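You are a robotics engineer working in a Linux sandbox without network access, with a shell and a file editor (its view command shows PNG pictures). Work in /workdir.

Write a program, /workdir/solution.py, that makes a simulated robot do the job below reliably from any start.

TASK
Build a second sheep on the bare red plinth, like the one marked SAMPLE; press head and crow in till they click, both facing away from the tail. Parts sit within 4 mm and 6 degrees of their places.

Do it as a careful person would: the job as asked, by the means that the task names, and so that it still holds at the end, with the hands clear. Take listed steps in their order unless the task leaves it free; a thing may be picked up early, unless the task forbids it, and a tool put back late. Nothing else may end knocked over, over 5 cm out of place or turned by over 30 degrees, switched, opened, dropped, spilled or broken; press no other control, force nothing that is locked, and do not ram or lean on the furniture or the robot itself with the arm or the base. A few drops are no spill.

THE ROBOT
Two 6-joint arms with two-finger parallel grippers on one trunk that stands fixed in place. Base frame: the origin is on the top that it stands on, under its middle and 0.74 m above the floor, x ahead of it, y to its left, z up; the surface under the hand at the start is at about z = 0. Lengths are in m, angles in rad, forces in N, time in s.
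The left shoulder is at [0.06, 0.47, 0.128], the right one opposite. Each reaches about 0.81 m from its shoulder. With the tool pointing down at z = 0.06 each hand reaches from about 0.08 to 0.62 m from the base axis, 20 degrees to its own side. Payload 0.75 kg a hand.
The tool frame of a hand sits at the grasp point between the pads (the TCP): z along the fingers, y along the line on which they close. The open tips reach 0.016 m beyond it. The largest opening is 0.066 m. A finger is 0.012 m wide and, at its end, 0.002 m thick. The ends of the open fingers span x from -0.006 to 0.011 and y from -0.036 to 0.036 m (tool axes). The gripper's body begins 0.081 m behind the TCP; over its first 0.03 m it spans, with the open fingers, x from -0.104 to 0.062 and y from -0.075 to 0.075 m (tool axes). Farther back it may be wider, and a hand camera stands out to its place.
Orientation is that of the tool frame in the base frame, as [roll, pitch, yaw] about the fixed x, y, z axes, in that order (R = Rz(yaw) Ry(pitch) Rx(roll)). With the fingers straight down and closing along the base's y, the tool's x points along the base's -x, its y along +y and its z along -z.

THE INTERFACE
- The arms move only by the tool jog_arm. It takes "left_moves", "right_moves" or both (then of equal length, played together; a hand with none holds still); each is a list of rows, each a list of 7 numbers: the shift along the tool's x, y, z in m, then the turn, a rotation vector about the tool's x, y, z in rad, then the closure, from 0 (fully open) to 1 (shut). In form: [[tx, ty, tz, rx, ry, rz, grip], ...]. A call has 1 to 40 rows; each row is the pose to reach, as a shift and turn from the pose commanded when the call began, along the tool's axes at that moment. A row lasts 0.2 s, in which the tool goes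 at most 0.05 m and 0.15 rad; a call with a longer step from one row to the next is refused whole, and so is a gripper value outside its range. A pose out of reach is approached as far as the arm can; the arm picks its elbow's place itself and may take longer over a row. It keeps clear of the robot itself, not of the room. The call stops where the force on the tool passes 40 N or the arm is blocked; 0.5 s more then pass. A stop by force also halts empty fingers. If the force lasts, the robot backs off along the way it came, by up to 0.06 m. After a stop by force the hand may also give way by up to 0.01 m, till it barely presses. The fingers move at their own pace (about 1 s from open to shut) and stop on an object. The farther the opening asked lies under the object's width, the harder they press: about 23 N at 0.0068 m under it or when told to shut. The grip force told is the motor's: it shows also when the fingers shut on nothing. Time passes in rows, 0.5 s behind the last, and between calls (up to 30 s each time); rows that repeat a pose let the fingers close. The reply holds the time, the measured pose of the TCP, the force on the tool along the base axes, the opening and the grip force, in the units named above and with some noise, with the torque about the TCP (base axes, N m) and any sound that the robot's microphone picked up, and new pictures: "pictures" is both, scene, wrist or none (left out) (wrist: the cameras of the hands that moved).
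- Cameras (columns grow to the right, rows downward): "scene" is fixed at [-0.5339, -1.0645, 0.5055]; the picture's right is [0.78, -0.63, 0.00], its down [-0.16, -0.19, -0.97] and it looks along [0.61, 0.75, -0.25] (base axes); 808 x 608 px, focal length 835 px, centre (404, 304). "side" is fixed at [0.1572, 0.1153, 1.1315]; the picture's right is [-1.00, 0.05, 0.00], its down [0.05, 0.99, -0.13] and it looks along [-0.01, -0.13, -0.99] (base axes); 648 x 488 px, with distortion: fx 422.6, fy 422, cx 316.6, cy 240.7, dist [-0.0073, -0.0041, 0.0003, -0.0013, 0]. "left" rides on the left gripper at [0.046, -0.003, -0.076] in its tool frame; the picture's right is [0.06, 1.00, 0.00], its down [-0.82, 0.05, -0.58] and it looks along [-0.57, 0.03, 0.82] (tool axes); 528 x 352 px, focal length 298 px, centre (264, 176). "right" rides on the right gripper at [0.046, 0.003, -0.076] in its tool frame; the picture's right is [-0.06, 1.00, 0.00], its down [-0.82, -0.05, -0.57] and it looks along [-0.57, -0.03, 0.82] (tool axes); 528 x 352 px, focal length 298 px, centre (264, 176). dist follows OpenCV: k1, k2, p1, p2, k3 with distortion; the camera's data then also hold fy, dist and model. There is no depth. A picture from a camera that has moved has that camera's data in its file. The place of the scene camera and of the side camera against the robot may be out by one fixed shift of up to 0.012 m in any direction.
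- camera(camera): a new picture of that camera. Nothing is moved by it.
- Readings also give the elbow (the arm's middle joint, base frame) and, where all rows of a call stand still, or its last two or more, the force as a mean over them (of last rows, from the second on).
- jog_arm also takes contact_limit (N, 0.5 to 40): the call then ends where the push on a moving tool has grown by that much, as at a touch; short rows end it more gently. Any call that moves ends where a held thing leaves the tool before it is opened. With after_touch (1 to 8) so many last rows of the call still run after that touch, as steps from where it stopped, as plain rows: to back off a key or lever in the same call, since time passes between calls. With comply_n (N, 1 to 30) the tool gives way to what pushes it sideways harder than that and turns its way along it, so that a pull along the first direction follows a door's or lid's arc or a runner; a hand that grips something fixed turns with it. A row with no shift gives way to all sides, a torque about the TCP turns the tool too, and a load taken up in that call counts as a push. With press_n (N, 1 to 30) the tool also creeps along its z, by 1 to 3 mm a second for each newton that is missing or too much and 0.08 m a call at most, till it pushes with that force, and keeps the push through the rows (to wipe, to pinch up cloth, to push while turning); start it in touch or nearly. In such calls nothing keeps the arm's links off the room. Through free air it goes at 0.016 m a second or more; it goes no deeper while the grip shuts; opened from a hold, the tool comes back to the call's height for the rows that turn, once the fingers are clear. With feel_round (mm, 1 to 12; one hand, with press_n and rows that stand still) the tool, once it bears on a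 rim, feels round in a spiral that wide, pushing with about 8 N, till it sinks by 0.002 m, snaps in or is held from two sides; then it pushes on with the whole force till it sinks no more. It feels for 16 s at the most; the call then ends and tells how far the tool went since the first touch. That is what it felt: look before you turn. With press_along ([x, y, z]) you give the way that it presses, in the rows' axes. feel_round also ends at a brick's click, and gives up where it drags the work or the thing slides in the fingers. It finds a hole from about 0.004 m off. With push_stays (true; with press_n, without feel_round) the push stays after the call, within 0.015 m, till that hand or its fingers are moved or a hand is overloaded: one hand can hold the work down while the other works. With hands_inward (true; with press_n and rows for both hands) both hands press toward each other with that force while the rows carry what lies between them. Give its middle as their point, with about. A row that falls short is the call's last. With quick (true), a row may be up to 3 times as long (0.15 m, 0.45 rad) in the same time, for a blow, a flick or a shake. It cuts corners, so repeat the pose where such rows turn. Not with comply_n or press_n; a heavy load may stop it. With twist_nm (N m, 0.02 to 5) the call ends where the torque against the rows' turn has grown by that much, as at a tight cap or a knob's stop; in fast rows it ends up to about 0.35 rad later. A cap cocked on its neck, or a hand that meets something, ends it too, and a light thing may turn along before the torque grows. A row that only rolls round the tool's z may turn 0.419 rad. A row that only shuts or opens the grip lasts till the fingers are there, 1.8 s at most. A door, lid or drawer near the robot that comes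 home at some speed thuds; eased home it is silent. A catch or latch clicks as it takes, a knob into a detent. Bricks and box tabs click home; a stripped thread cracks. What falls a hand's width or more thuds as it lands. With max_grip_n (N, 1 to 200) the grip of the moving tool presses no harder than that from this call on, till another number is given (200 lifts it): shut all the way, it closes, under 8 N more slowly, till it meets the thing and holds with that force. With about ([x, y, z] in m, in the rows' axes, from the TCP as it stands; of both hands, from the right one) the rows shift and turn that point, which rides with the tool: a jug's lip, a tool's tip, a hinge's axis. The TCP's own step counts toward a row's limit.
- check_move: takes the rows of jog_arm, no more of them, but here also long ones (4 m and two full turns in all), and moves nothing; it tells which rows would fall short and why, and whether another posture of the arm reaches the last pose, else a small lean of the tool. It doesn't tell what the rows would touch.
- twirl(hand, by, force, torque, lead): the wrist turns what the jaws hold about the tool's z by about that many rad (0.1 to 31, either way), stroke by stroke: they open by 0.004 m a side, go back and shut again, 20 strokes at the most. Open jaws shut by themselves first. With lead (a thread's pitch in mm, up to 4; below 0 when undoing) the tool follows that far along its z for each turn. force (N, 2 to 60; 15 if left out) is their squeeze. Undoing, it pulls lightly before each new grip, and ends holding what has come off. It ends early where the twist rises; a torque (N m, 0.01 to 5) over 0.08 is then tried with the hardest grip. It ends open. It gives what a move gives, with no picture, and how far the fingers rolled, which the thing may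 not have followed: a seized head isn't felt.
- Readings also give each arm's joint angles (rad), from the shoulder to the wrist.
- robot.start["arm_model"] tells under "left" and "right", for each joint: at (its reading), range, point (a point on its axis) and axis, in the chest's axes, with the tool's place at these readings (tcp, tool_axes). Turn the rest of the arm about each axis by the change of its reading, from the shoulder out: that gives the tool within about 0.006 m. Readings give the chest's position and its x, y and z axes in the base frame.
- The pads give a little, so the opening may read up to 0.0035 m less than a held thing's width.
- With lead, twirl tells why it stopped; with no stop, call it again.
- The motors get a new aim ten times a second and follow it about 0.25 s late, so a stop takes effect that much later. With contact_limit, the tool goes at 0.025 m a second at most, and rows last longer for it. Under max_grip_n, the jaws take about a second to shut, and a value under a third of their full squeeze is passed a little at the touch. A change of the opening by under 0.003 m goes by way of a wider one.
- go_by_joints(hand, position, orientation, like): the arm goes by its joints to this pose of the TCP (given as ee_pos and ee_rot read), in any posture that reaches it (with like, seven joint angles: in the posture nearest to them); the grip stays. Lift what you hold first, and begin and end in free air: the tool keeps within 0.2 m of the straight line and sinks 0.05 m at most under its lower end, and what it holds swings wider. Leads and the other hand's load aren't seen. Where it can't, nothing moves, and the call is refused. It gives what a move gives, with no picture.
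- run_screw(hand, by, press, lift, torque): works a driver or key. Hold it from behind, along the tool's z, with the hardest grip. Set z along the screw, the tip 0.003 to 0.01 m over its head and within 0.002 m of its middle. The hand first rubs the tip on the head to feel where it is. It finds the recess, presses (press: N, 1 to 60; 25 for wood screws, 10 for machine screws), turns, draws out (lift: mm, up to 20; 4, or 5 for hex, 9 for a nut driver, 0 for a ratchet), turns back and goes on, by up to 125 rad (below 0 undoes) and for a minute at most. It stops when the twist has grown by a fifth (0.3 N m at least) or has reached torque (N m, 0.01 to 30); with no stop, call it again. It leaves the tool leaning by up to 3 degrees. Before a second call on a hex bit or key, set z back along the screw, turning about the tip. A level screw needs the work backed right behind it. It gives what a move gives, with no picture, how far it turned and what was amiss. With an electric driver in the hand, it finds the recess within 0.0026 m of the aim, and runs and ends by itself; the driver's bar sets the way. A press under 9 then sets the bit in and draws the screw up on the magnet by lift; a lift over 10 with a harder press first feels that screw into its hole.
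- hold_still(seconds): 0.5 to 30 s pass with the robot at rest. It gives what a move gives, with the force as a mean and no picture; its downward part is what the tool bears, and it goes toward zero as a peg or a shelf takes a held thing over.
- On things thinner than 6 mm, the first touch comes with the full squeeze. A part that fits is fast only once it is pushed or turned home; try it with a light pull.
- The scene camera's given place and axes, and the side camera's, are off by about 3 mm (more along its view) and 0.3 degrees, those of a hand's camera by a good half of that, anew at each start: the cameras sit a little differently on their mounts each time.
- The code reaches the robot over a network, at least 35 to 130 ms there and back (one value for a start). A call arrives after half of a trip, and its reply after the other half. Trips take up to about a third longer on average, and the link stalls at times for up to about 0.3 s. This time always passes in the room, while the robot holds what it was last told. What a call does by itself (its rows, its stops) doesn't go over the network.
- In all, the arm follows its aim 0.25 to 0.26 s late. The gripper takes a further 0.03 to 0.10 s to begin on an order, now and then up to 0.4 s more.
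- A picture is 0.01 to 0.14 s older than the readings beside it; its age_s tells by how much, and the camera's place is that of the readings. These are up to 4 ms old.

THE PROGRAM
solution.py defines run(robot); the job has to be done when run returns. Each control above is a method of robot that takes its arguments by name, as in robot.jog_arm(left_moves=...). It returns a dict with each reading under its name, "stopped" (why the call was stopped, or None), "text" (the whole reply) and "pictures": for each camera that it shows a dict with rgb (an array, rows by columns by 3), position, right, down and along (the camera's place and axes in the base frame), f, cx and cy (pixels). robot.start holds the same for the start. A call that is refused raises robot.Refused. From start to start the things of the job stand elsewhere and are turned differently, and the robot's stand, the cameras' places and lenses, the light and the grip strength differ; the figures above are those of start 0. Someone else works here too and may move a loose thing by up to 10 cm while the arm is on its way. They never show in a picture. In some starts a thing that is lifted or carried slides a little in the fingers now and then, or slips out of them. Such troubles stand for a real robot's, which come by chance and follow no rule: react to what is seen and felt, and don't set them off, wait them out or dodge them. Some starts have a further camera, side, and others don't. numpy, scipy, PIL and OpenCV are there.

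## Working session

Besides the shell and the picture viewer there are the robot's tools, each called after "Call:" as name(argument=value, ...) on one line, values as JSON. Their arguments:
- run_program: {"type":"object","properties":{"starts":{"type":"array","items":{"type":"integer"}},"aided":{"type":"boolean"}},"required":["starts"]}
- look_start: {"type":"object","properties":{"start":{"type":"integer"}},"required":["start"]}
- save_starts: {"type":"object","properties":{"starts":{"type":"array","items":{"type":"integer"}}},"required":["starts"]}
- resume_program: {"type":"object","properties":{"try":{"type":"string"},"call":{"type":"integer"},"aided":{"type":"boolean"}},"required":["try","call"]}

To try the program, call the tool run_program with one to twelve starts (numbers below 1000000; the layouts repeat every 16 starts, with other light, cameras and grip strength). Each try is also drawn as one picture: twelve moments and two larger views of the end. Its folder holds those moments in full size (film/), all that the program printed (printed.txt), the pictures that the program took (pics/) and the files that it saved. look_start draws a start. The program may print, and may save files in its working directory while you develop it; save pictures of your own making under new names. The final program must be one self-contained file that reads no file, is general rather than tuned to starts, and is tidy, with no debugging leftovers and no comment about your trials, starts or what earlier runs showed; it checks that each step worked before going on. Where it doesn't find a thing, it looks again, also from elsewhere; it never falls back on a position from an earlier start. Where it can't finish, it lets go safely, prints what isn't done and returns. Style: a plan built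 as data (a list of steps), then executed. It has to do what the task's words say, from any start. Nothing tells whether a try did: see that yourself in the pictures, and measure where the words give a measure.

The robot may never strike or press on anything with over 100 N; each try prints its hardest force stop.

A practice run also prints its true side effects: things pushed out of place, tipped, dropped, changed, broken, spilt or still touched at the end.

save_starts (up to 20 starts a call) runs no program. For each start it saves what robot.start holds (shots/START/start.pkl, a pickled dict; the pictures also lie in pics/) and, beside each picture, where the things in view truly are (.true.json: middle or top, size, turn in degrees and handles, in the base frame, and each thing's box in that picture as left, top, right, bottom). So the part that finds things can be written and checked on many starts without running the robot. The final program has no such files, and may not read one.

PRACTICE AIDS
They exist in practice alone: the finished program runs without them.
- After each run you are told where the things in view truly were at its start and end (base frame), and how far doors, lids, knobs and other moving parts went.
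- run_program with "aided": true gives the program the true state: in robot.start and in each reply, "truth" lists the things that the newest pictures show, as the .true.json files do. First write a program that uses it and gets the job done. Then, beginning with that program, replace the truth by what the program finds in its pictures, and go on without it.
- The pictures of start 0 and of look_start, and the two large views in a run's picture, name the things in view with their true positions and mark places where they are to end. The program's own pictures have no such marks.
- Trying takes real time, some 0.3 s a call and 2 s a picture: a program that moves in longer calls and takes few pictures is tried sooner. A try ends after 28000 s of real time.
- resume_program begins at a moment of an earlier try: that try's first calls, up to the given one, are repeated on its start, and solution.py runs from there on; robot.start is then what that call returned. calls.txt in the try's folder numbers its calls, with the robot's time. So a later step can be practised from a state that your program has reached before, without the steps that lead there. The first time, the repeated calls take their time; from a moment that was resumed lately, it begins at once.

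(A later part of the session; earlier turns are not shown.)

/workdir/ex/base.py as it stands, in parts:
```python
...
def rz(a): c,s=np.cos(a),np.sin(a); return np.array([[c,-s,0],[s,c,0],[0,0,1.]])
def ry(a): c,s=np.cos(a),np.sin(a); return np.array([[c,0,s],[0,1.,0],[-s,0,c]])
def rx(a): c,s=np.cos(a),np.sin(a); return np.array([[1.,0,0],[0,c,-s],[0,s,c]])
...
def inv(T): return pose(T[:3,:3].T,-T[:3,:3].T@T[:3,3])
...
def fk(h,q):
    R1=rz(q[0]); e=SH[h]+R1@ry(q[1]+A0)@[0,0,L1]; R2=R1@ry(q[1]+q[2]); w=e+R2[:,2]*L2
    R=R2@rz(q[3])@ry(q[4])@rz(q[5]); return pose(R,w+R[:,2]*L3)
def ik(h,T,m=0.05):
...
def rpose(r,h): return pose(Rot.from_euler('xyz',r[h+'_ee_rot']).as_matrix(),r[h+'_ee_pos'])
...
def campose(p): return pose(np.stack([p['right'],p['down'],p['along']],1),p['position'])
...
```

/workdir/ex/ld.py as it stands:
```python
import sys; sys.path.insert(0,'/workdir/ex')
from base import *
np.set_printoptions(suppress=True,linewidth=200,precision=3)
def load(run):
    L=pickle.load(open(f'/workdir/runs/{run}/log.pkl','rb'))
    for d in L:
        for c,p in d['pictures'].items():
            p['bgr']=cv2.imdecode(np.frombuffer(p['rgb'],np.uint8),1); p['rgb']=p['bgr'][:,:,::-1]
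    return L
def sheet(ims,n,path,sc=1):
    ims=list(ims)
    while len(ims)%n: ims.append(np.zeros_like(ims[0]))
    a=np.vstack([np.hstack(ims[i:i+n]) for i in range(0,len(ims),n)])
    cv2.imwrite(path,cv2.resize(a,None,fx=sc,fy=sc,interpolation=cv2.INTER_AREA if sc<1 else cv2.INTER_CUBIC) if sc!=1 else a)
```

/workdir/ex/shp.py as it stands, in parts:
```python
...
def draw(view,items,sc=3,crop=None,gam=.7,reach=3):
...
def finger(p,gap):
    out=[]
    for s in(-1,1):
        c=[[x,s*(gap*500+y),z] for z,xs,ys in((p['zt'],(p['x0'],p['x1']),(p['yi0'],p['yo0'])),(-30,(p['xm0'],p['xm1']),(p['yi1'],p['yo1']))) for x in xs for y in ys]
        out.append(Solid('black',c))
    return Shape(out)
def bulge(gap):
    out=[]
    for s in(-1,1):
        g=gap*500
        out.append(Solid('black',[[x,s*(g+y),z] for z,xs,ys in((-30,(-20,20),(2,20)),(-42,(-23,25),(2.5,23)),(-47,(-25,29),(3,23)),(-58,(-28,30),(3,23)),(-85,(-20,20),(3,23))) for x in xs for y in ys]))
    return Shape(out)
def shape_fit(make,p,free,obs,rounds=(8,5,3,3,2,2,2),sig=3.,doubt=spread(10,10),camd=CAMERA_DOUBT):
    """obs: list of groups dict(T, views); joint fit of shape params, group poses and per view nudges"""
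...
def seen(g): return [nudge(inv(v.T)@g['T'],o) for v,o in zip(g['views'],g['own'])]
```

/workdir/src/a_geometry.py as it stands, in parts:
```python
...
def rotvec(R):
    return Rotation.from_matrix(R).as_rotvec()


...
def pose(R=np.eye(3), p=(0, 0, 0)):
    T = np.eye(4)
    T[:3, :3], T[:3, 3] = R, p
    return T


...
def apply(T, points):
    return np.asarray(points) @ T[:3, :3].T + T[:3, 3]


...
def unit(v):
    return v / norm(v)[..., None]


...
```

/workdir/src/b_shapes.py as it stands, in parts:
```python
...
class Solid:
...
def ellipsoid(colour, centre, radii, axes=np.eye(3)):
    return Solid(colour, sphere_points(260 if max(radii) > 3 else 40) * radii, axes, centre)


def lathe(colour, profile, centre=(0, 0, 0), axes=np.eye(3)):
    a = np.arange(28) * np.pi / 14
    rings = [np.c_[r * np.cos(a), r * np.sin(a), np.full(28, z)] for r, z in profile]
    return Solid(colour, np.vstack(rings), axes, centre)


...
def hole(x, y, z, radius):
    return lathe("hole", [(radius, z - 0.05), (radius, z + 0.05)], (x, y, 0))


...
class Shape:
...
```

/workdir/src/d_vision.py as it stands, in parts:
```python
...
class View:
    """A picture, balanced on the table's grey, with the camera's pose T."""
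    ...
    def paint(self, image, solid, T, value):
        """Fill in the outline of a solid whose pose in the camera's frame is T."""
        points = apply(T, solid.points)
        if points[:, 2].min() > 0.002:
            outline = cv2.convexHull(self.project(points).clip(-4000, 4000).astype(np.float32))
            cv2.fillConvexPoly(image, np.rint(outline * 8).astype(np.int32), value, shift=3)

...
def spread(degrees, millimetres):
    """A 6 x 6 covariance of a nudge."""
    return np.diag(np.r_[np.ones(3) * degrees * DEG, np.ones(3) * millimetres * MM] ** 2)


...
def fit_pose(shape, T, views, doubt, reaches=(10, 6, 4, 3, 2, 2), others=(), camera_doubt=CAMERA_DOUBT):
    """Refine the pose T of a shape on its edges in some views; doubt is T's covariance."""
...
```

View /workdir/v/a.png

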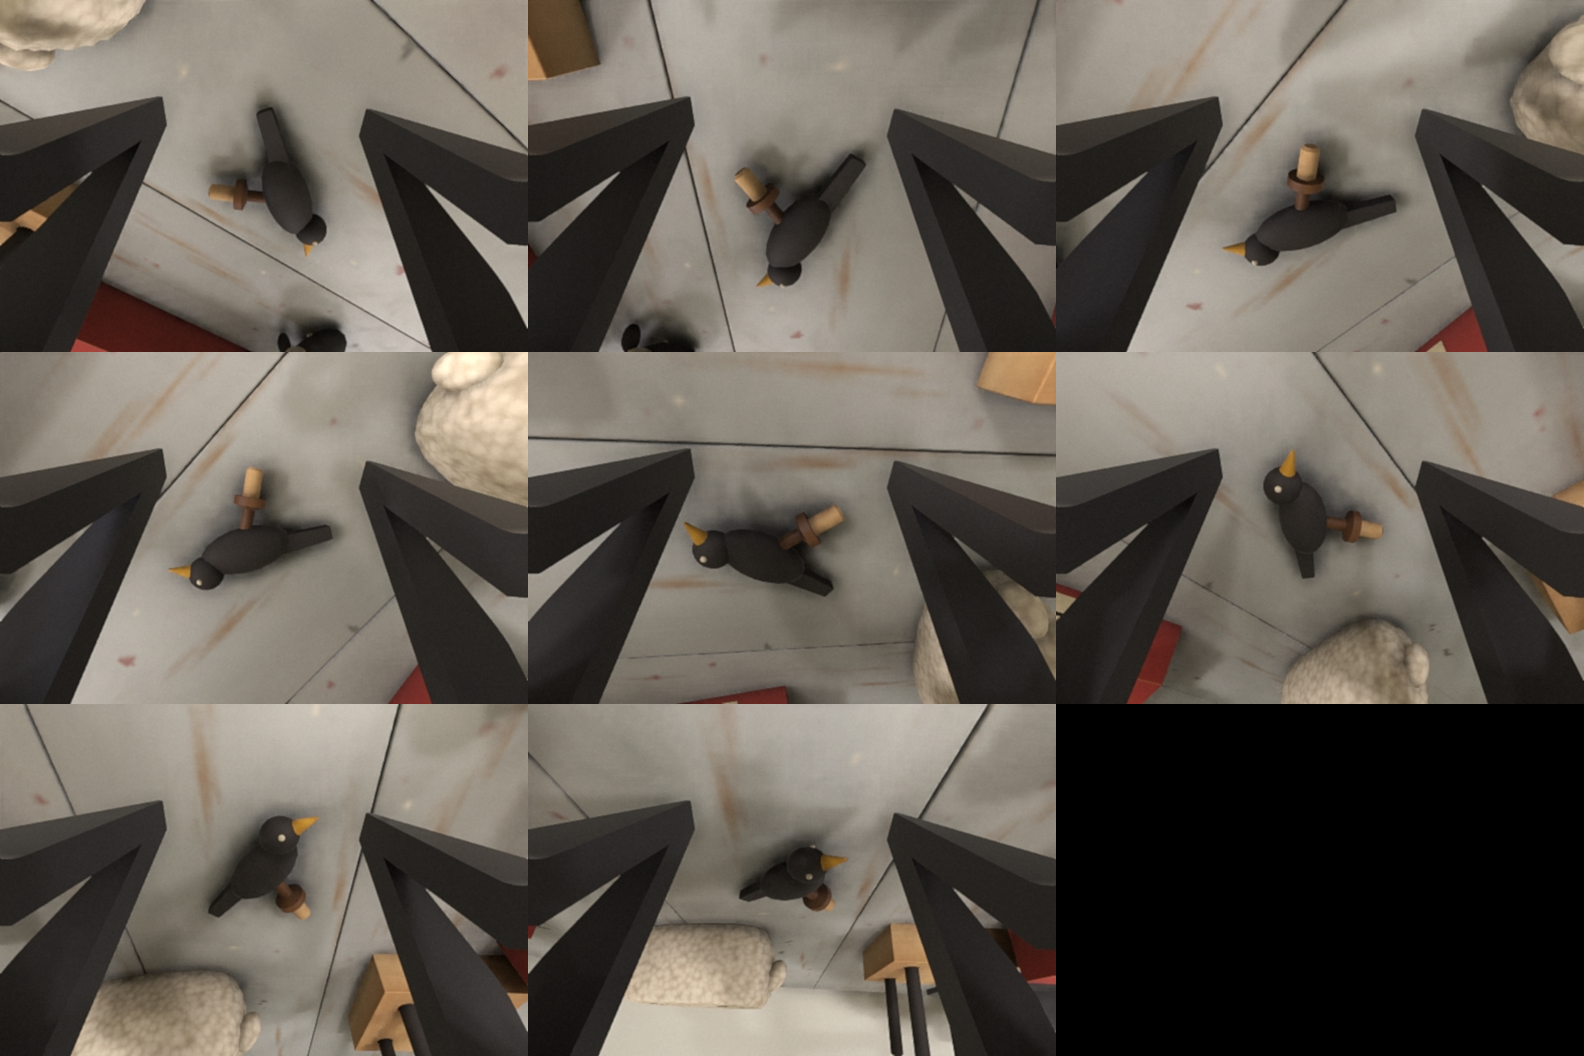

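View /workdir/v/b.png

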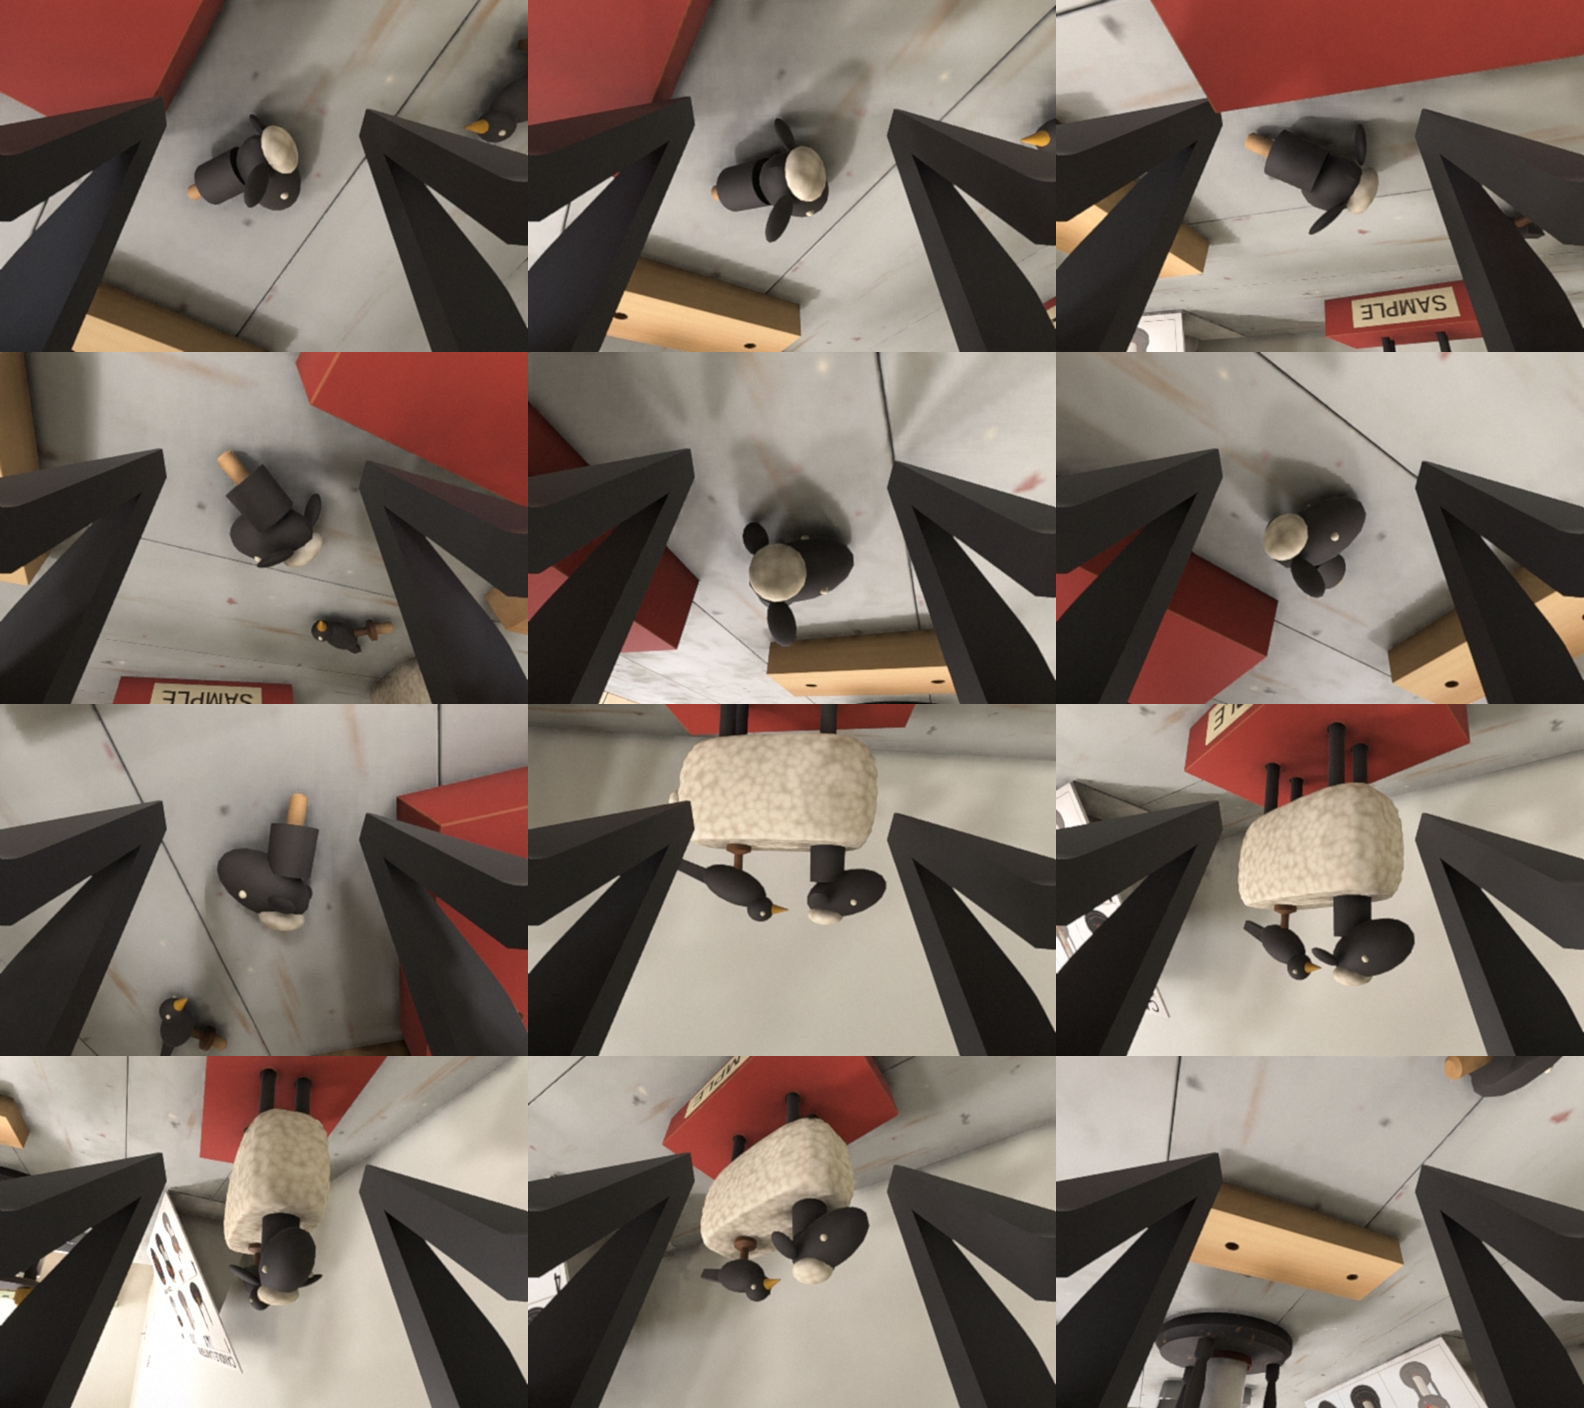

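```bash
cd /workdir; cat > ex/sf.py <<'E'
from shp import *
OFF=np.radians([-0.12,0.8,0,2.36,0.93,-2.44])
FP=dict(zt=16.4,x0=-1.5,x1=8.5,yi0=0,yo0=1.8,xm0=-16.8,xm1=17.8,yi1=3.9,yo1=21.8)
def views(L,idx,h='left'):
    p=L[0]['pictures'][h]; C=inv(base.rpose(L[0],h))@base.campose(p)
    v=View(p,np.eye(4)); grey=v.grey
    for s in bulge(.066).solids: v.paint(v.free,s,inv(C),0)
    v.free=cv2.erode(v.free,np.ones((25,25),np.uint8))
    f=fit_pose(finger(FP,.066),inv(C),[v],spread(.17,1.7),reaches=(14,10,8,5,3,2,2),camera_doubt=spread(.001,.01)); C=inv(f.T)
    out=[]
    for i in idx:
        d=L[i]; q=base.ik(h,base.rpose(d,h),-1); v=View(d['pictures'][h],base.fk(h,q+OFF)@C,grey)
        for s in bulge(.066).solids+finger(FP,.066).solids: v.paint(v.free,s,inv(C),0)
        v.free[230:,:60]=0; v.free[230:,-60:]=0
        v.free=cv2.erode(v.free,np.ones((5,5),np.uint8)); out.append(v)
    return out
def tri(vs,px):
    A=np.zeros((3,3)); b=np.zeros(3)
    for v,u in zip(vs,px):
        if u is None: continue
        r=v.ray(np.array(u,float)); M=np.eye(3)-np.outer(r,r); A+=M; b+=M@v.T[:3,3]
    return np.linalg.solve(A,b)
def peg(p): return lathe('wood',[(p['rp']-p['ch'],-p['lp']),(p['rp'],-p['lp']+p['ch']),(p['rp'],0.5)])
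def crow(p):
    return Shape([peg(p),lathe('brown',[(p['rc'],0),(p['rc'],p['hc'])]),lathe('brown',[(p['rs'],1),(p['rs'],24)]),
      ellipsoid('black',(p['bx'],0,p['bz']),np.array([p['ba'],p['bb'],p['bc']]),ry(-p['bt']*DEG)),
      ellipsoid('black',(p['hx'],0,p['hz']),np.ones(3)*p['hr']),
      lathe('yellow',[(p['kr'],0),(p['kt'],p['kl'])],(p['kx'],0,p['kz']),ry((90-p['ka'])*DEG)),
      box('black',(-p['tl'],p['tl']),(-p['tw'],p['tw']),(-p['tt'],p['tt']),(p['tx'],0,p['tz']),ry(-p['ta']*DEG))])
def head(p):
    return Shape([peg(p),lathe('black',[(p['rn'],0),(p['rn'],p['hn'])]),
      ellipsoid('black',(p['sx'],0,p['sz']),np.array([p['sa'],p['sb'],p['sc']]),ry(p['st']*DEG)),
      *[ellipsoid('black',(p['ex'],s*p['ey'],p['ez']),np.array([p['ea'],p['eb'],p['ec']]),rz(s*p['e3']*DEG)@rx(s*p['e1']*DEG)@ry(p['e2']*DEG)) for s in(-1,1)],
      ellipsoid('wool',(p['ux'],0,p['uz']),np.array([p['ua'],p['ub'],p['uc']]))])
E
cat > ex/t.py <<'E'
from sf import *
L=load('005_start11'); vs=views(L,range(60,68))
tip=tri(vs,[(210,191),(739-528,172),(1310-1056,146),(254,469-352),(840-528,513-352),(1381-1056,531-352),None,None])
col=tri(vs,[(240,194),(763-528,202),(1306-1056,181),(250,501-352),(808-528,530-352),(1352-1056,526-352),None,None])
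beak=tri(vs,[(308,255),(757-528,287),(1223-1056,249),(168,571-352),(685-528,522-352),(1291-1056,449-352),(319,819-704),(846-528,860-704)])
tail=tri(vs,[(265,110),(857-528,160),(1394-1056,204),(330,533-352),(829-528,590-352),(1308-1056,576-352),(213,912-704),(743-528,895-704)])
hd=tri(vs,[(312,229),(785-528,270),(1261-1056,249),(205,573-352),(711-528,549-352),(1283-1056,486-352),(279,836-704),(806-528,865-704)])
z=unit(col-tip); x=beak-tail; x=unit(x-z*(x@z)); T=pose(np.c_[x,np.cross(z,x),z],col-z*.002)
print(T); print(apply(inv(T),[tip,col,beak,tail,hd])*1e3)
p=dict(rp=4.2,lp=14,ch=1,rc=7.5,hc=4,rs=2.7,bx=0,bz=25,ba=21,bb=9,bc=11,bt=22,hx=20,hz=38,hr=8,kr=3.2,kt=.3,kl=12,kx=26,kz=37,ka=-5,tl=12,tw=5,tt=3,tx=-27,tz=16,ta=22)
g=dict(T=T,views=vs)
p=shape_fit(crow,p,list(p),[g],rounds=(10,8,6,5,4,3,3,2,2,2),sig=4)
print(g['T'],crow(p).high-crow(p).low); pickle.dump((p,g['T']),open('v/crow.pkl','wb'))
sheet([draw(v,[(crow(p),T)],2,200) for v,T in zip(vs,seen(g))],4,'v/a.png')
E
python ex/t.py
```

```text
[[-0.826 -0.058  0.56   0.376]
 [-0.552 -0.116 -0.826  0.144]
 [ 0.112 -0.992  0.064  0.004]
 [ 0.     0.     0.     1.   ]]
[[  0.      0.    -13.984]
 [  0.      0.      2.   ]
 [ 33.873   1.013  39.873]
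 [-44.565   1.013  11.926]
 [ 16.209   1.264  40.012]]
support [0.62 0.66 0.68 0.67 0.69 0.8  0.7  0.68]
rp=3.99(0.08), lp=13.90(0.34), ch=1.22(0.58), rc=7.85(0.10), hc=4.14(0.24), rs=2.92(0.13), bx=-1.80(0.26), bz=26.08(0.18), ba=22.68(0.22), bb=8.89(0.19), bc=11.37(0.08), bt=21.56(0.61), hx=16.27(0.36), hz=39.79(0.24), hr=8.35(0.07), kr=3.26(0.15), kt=0.05(1.09), kl=12.07(3.86), kx=23.99(0.38), kz=39.94(0.31), ka=-1.73(2.15), tl=14.68(2.83), tw=2.74(0.18), tt=3.88(0.10), tx=-30.54(2.61), tz=17.51(1.13), ta=22.89(0.67)
[[-0.825 -0.089  0.559  0.376]
 [-0.551 -0.099 -0.829  0.144]
 [ 0.129 -0.991  0.032  0.003]
 [ 0.     0.     0.     1.   ]] [0.082 0.018 0.062]
```

View /workdir/v/a.png

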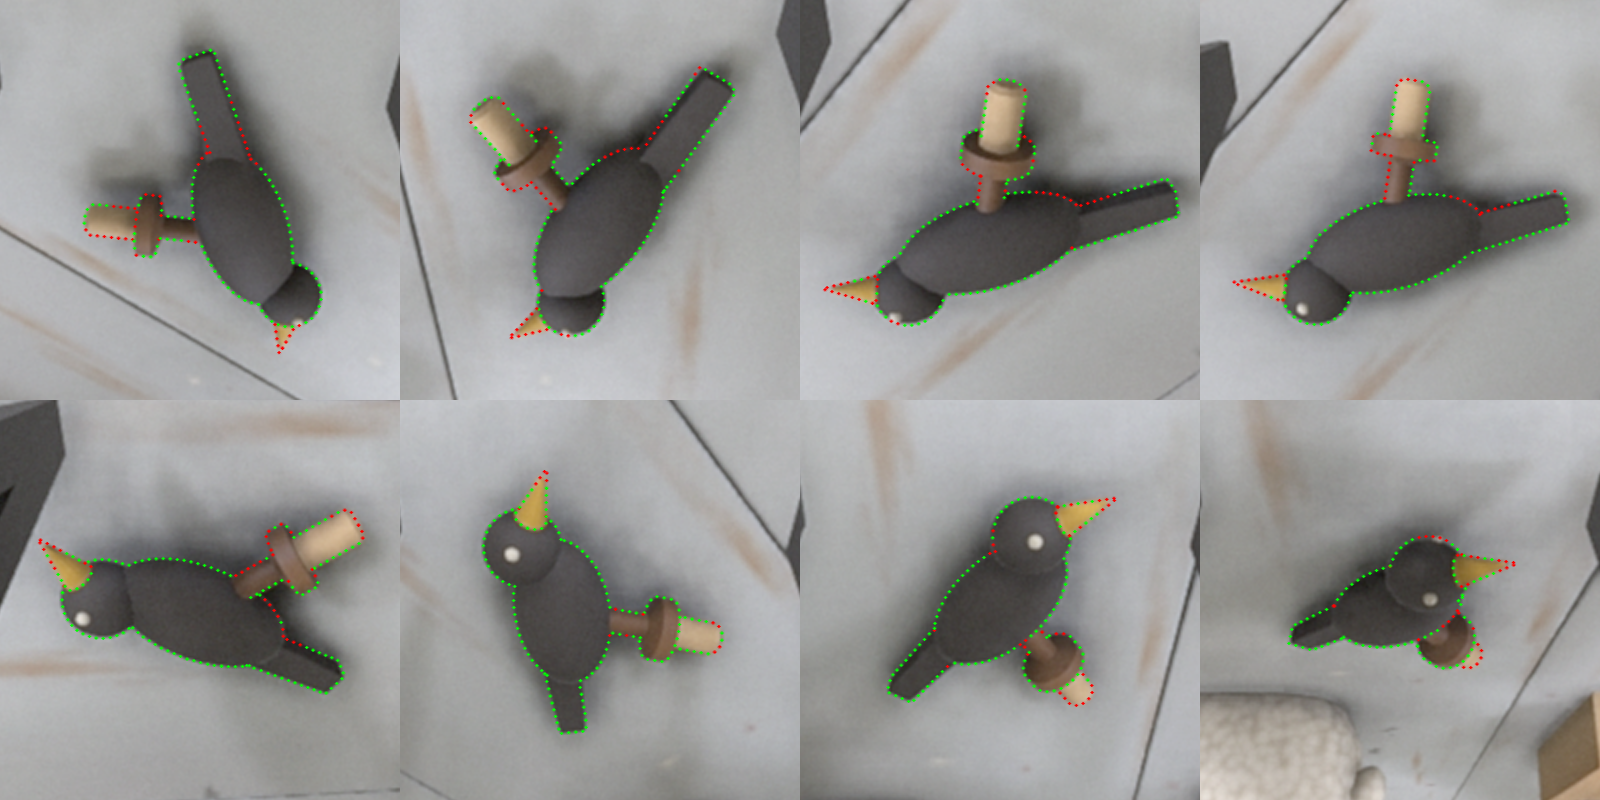

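```bash
cd /workdir; cat > ex/t.py <<'E'
from sf import *
L=load('006_start11'); vs=views(L,range(10,17))
tip=tri(vs,[(190,192),(712-528,192),(1248-1056,141),(225,457-352),None,None,(299,796-704)])
nb=tri(vs,[None,None,(1272-1056,153),(242,482-352),None,None,(294,829-704)])
tuft=tri(vs,[(279,149),(805-528,173),(1362-1056,188),None,(777-528,572-352),(1286-1056,536-352),(282,919-704)])
sk=tri(vs,[None,None,None,(267,538-352),(803-528,566-352),(1322-1056,528-352),(261,884-704)])
z=unit(nb-tip); x=sk-tuft; x=unit(x-z*(x@z)); T=pose(np.c_[x,np.cross(z,x),z],nb)
print(T); print(apply(inv(T),[tip,nb,tuft,sk])*1e3)
p=dict(rp=4.,lp=14,ch=1.2,rn=11,hn=24,sx=12,sz=28,sa=24,sb=14,sc=14,st=25,ex=-1,ey=19,ez=33,ea=6,eb=10,ec=3,e1=-15,e2=0,e3=0,ux=2,uz=43,ua=10,ub=10,uc=5)
g=dict(T=T,views=vs)
p=shape_fit(head,p,list(p),[g],rounds=(10,8,6,5,4),sig=5)
p=shape_fit(head,p,list(p),[g],rounds=(6,5,4,3,3,2,2,2),sig=5)
print(g['T'],head(p).high-head(p).low); pickle.dump((p,g['T']),open('v/head.pkl','wb'))
sheet([draw(v,[(head(p),T)],2,200) for v,T in zip(vs,seen(g))],4,'v/a.png')
sheet([L[i]['pictures']['left']['bgr'] for i in (19,20,21,23,24,25,26,27,28,29,5,6)],3,'v/b.png')
E
python ex/t.py
```

```text
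[[ 0.882 -0.137  0.451  0.28 ]
 [-0.312  0.546  0.777  0.002]
 [-0.353 -0.826  0.439  0.008]
 [ 0.     0.     0.     1.   ]]
[[  0.      0.    -13.356]
 [  0.      0.      0.   ]
 [ -1.733   5.28   41.433]
 [ 12.082   5.28   29.124]]
support [0.92 0.78 0.65 0.75 0.64 0.68 0.86]
rp=3.50(0.18), lp=14.11(0.48), ch=1.01(0.86), rn=10.74(0.08), hn=21.86(0.43), sx=11.95(0.26), sz=27.99(0.24), sa=24.61(0.18), sb=12.58(0.14), sc=13.97(0.17), st=18.37(0.93), ex=-3.99(0.30), ey=18.07(0.18), ez=33.02(0.21), ea=5.28(0.12), eb=9.57(0.23), ec=2.30(0.12), e1=-25.37(0.91), e2=0.78(2.09), e3=-0.90(1.68), ux=0.09(0.37), uz=41.89(0.25), ua=10.94(0.19), ub=11.08(0.19), uc=6.11(0.24)
support [0.91 0.78 0.65 0.73 0.63 0.67 0.87]
rp=3.62(0.15), lp=14.12(0.36), ch=1.21(0.65), rn=10.75(0.07), hn=21.86(0.35), sx=11.83(0.20), sz=28.07(0.19), sa=24.59(0.15), sb=12.61(0.11), sc=13.95(0.13), st=17.96(0.71), ex=-4.17(0.23), ey=18.08(0.15), ez=33.01(0.17), ea=5.29(0.08), eb=9.67(0.19), ec=2.30(0.09), e1=-25.48(0.67), e2=0.41(1.57), e3=-0.74(1.24), ux=-0.13(0.29), uz=41.87(0.21), ua=11.01(0.14), ub=11.07(0.14), uc=6.18(0.18)
[[ 0.891 -0.223  0.395  0.28 ]
 [-0.245  0.497  0.832  0.002]
 [-0.382 -0.839  0.388  0.006]
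 [ 0.     0.     0.     1.   ]] [0.047 0.054 0.062]
```

View /workdir/v/a.png

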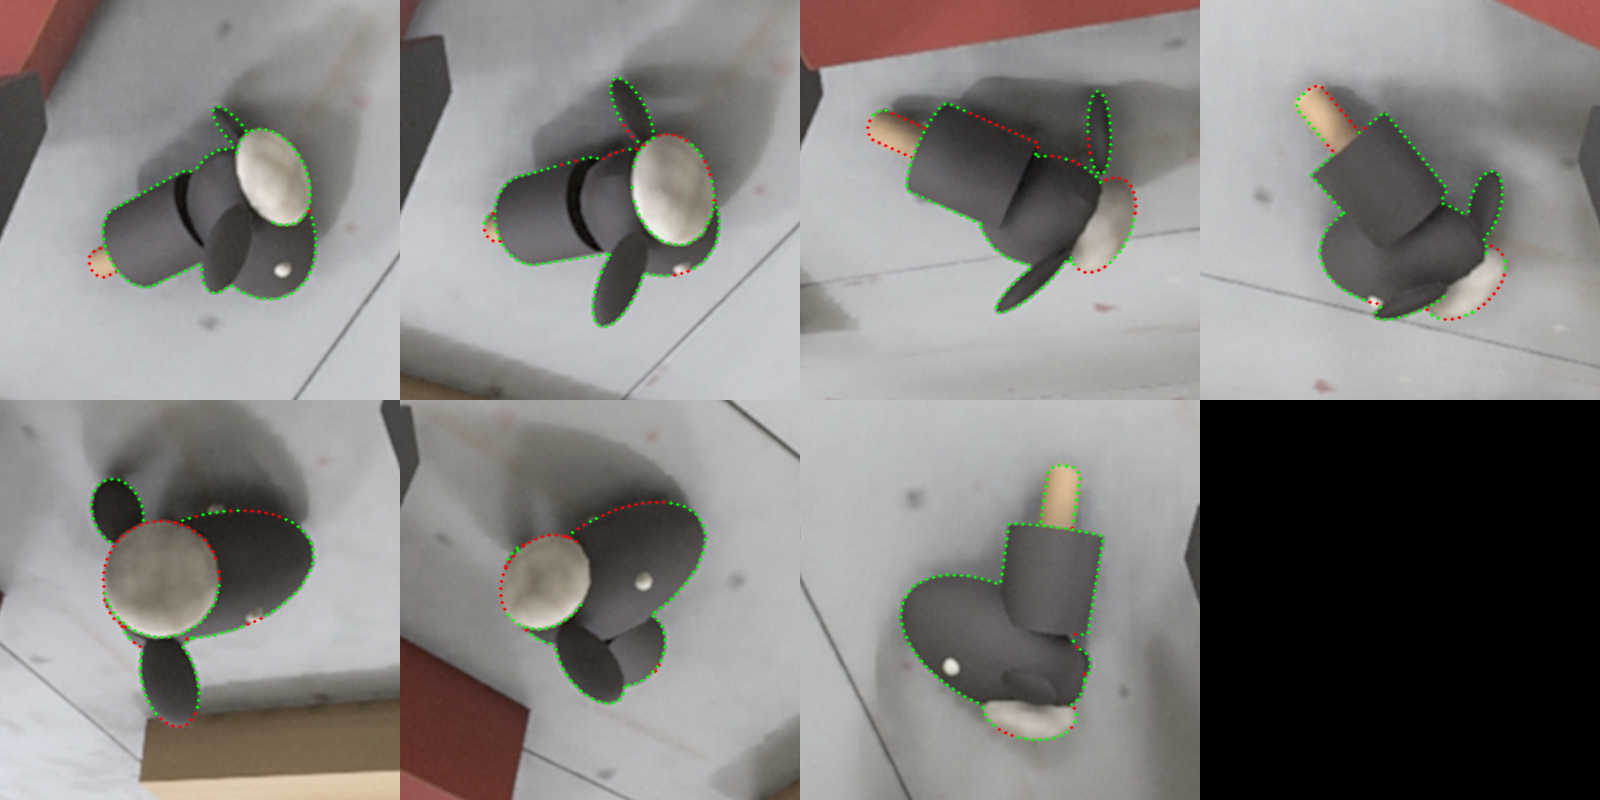

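View /workdir/v/b.png

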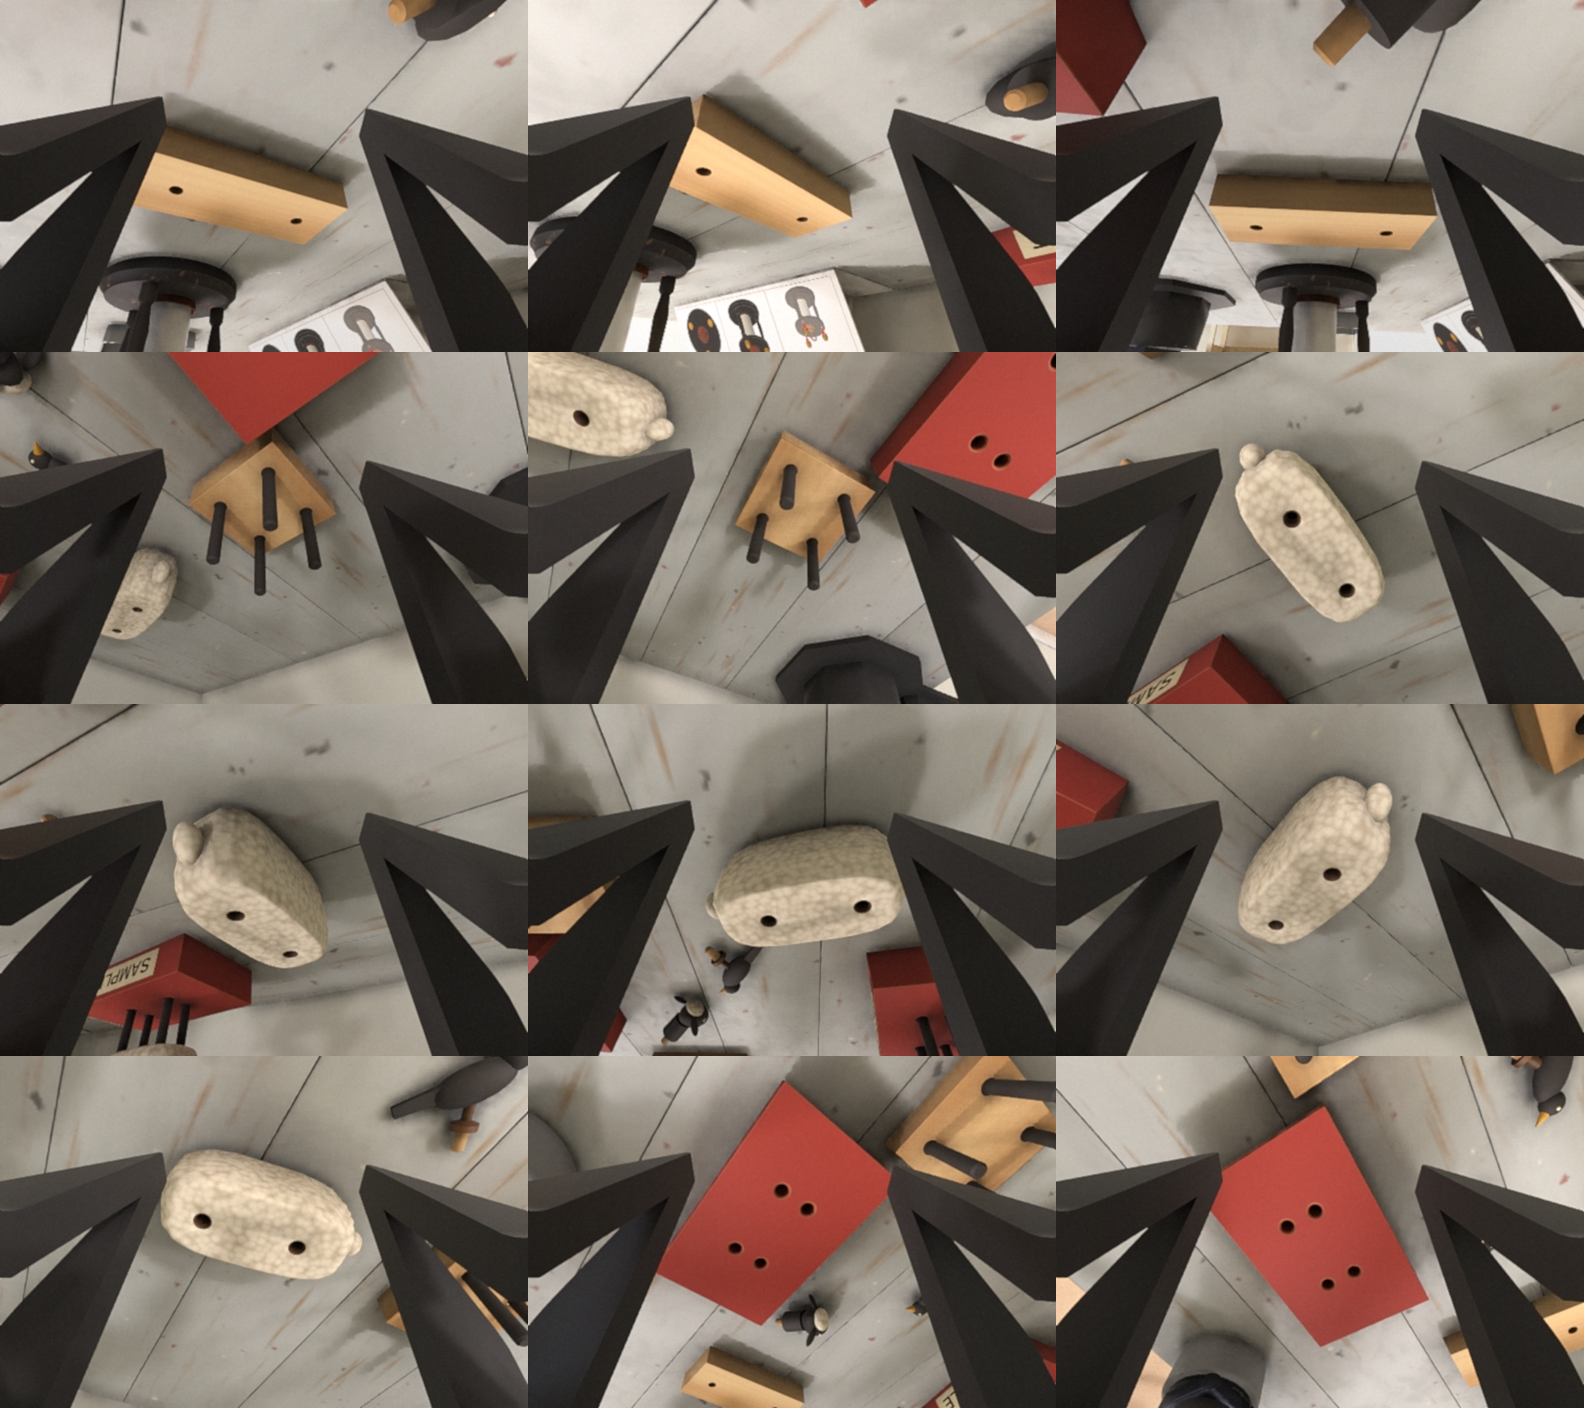

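```bash
cd /workdir; cat >> ex/sf.py <<'E'
def plinth(p): return Shape([box('red',(-p['a'],p['a']),(-p['b'],p['b']),(0,p['h'])),*[hole(x*p['hx'],y*p['hy'],p['h'],p['r']) for x in(-1,1) for y in(-1,1)]])
def block(p): return Shape([box('wood',(-p['a'],p['a']),(-p['b'],p['b']),(0,p['h'])),*[hole(x*p['hx'],0,p['h'],p['r']) for x in(-1,1)]])
def rack(p): return Shape([box('wood',(-p['a'],p['a']),(-p['b'],p['b']),(0,p['h'])),*[lathe('black',[(p['r'],p['h']),(p['r'],p['top'])],(x*p['hx'],y*p['hy'],0)) for x in(-1,1) for y in(-1,1)]])
def body(p):
    a=np.arange(40)*np.pi/20; pts=[]
    for z,k in((0,'0'),(8,'1'),(19,'2'),(30,'3'),(41,'2'),(52,'1'),(60,'0')):
        c,s=np.cos(a),np.sin(a); n=p['n']; r=(abs(c)**n+abs(s)**n)**(-1/n)
        pts.append(np.c_[p['a'+k]*r*c,p['b'+k]*r*s,np.full(40,z*p['h']/60)])
    return Shape([Solid('wool',np.vstack(pts)),ellipsoid('wool',(p['tx'],0,p['tz']),np.array([p['ta'],p['tb'],p['tc']])),hole(p['h1'],0,p['h'],p['r']),hole(p['h2'],0,p['h'],p['r'])])
E
cat > ex/t.py <<'E'
from sf import *
L=load('006_start11'); ims=[]
def go(name,mk,p,idx,T,free=None,rounds=(14,10,8,6,5,4,3,3,2,2,2),doubt=spread(3,10)):
    vs=views(L,idx); g=dict(T=T,views=vs,doubt=doubt); p=shape_fit(mk,p,free or list(p),[g],rounds=rounds,sig=5); print(name,g['T'][:3,3],np.degrees(rotvec(g['T'][:3,:3])))
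    ims.extend(draw(v,[(mk(p),T)],2,260) for v,T in zip(vs[:5],seen(g))); return p,g
vs=views(L,(19,20,21))
print(tri(vs,[(176,190),(703-528,171),(1256-1056,227)]),tri(vs,[(296,221),(802-528,219),(1386-1056,233)]),tri(vs,[(347,209),(853-528,218),(1437-1056,216)]),tri(vs,[(305,243),(806-528,236),(1410-1056,249)]))
go('plinth',plinth,dict(a=90,b=55,h=40,hx=31,hy=12.5,r=5.2),(5,6,7,8,9),pose(rz(np.pi/2),[.189,.092,0]),free=['h','hx','hy','r','b'])
go('block',block,dict(a=70,b=25,h=22,hx=45,r=4.5),(19,20,21,14),pose(p=[.305,-.1,0]))
go('rack',rack,dict(a=42,b=42,h=28,hx=26,hy=26,r=5,top=88),(23,24,5),pose(p=[.275,.24,0]))
p,g=go('body',body,dict(n=3.2,a0=54,b0=21,a1=59,b1=25,a2=61,b2=27.5,a3=62,b3=28.5,h=60,tx=-65,tz=42,ta=7,tb=7,tc=12,h1=36,h2=-22,r=4.5),(25,26,27,28,29,24),pose(rz(np.radians(11)),[.465,.244,0]))
sheet(ims,4,'v/a.png',.8)
E
python ex/t.py
```

```text
[ 0.262 -0.116  0.019] [ 0.351 -0.115  0.019] [ 0.375 -0.084  0.02 ] [ 0.37  -0.128  0.025]
support [0.8  0.96 0.94 0.96 0.98]
h=38.87(0.71), hx=30.99(0.11), hy=12.51(0.10), r=4.99(0.08), b=54.92(0.07)
plinth [ 0.189  0.095 -0.003] [ 0.559 -0.311 90.035]
support [0.34 0.34 0.27 0.17]
a=69.21(0.70), b=29.38(0.43), h=19.94(0.65), hx=44.63(0.45), r=4.00(0.18)
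block [ 0.306 -0.114  0.   ] [0.285 0.231 0.598]
support [0.75 0.83 0.67]
a=44.14(0.34), b=44.97(0.34), h=25.87(1.21), hx=26.00(0.15), hy=25.92(0.16), r=4.82(0.05), top=84.15(1.27)
rack [ 0.272  0.244 -0.001] [0.106 1.117 0.432]
support [0.88 0.62 0.56 0.84 0.9  0.99]
n=3.42(0.06), a0=52.57(0.34), b0=23.78(0.16), a1=58.30(0.25), b1=26.94(0.17), a2=60.76(0.35), b2=28.20(0.30), a3=61.32(0.39), b3=28.55(0.24), h=60.21(0.57), tx=-63.56(1.46), tz=33.71(0.62), ta=9.32(1.57), tb=7.89(0.44), tc=13.03(1.01), h1=33.20(0.23), h2=-23.88(0.25), r=4.91(0.07)
body [ 0.463  0.25  -0.006] [ 0.151  0.672 11.758]
```

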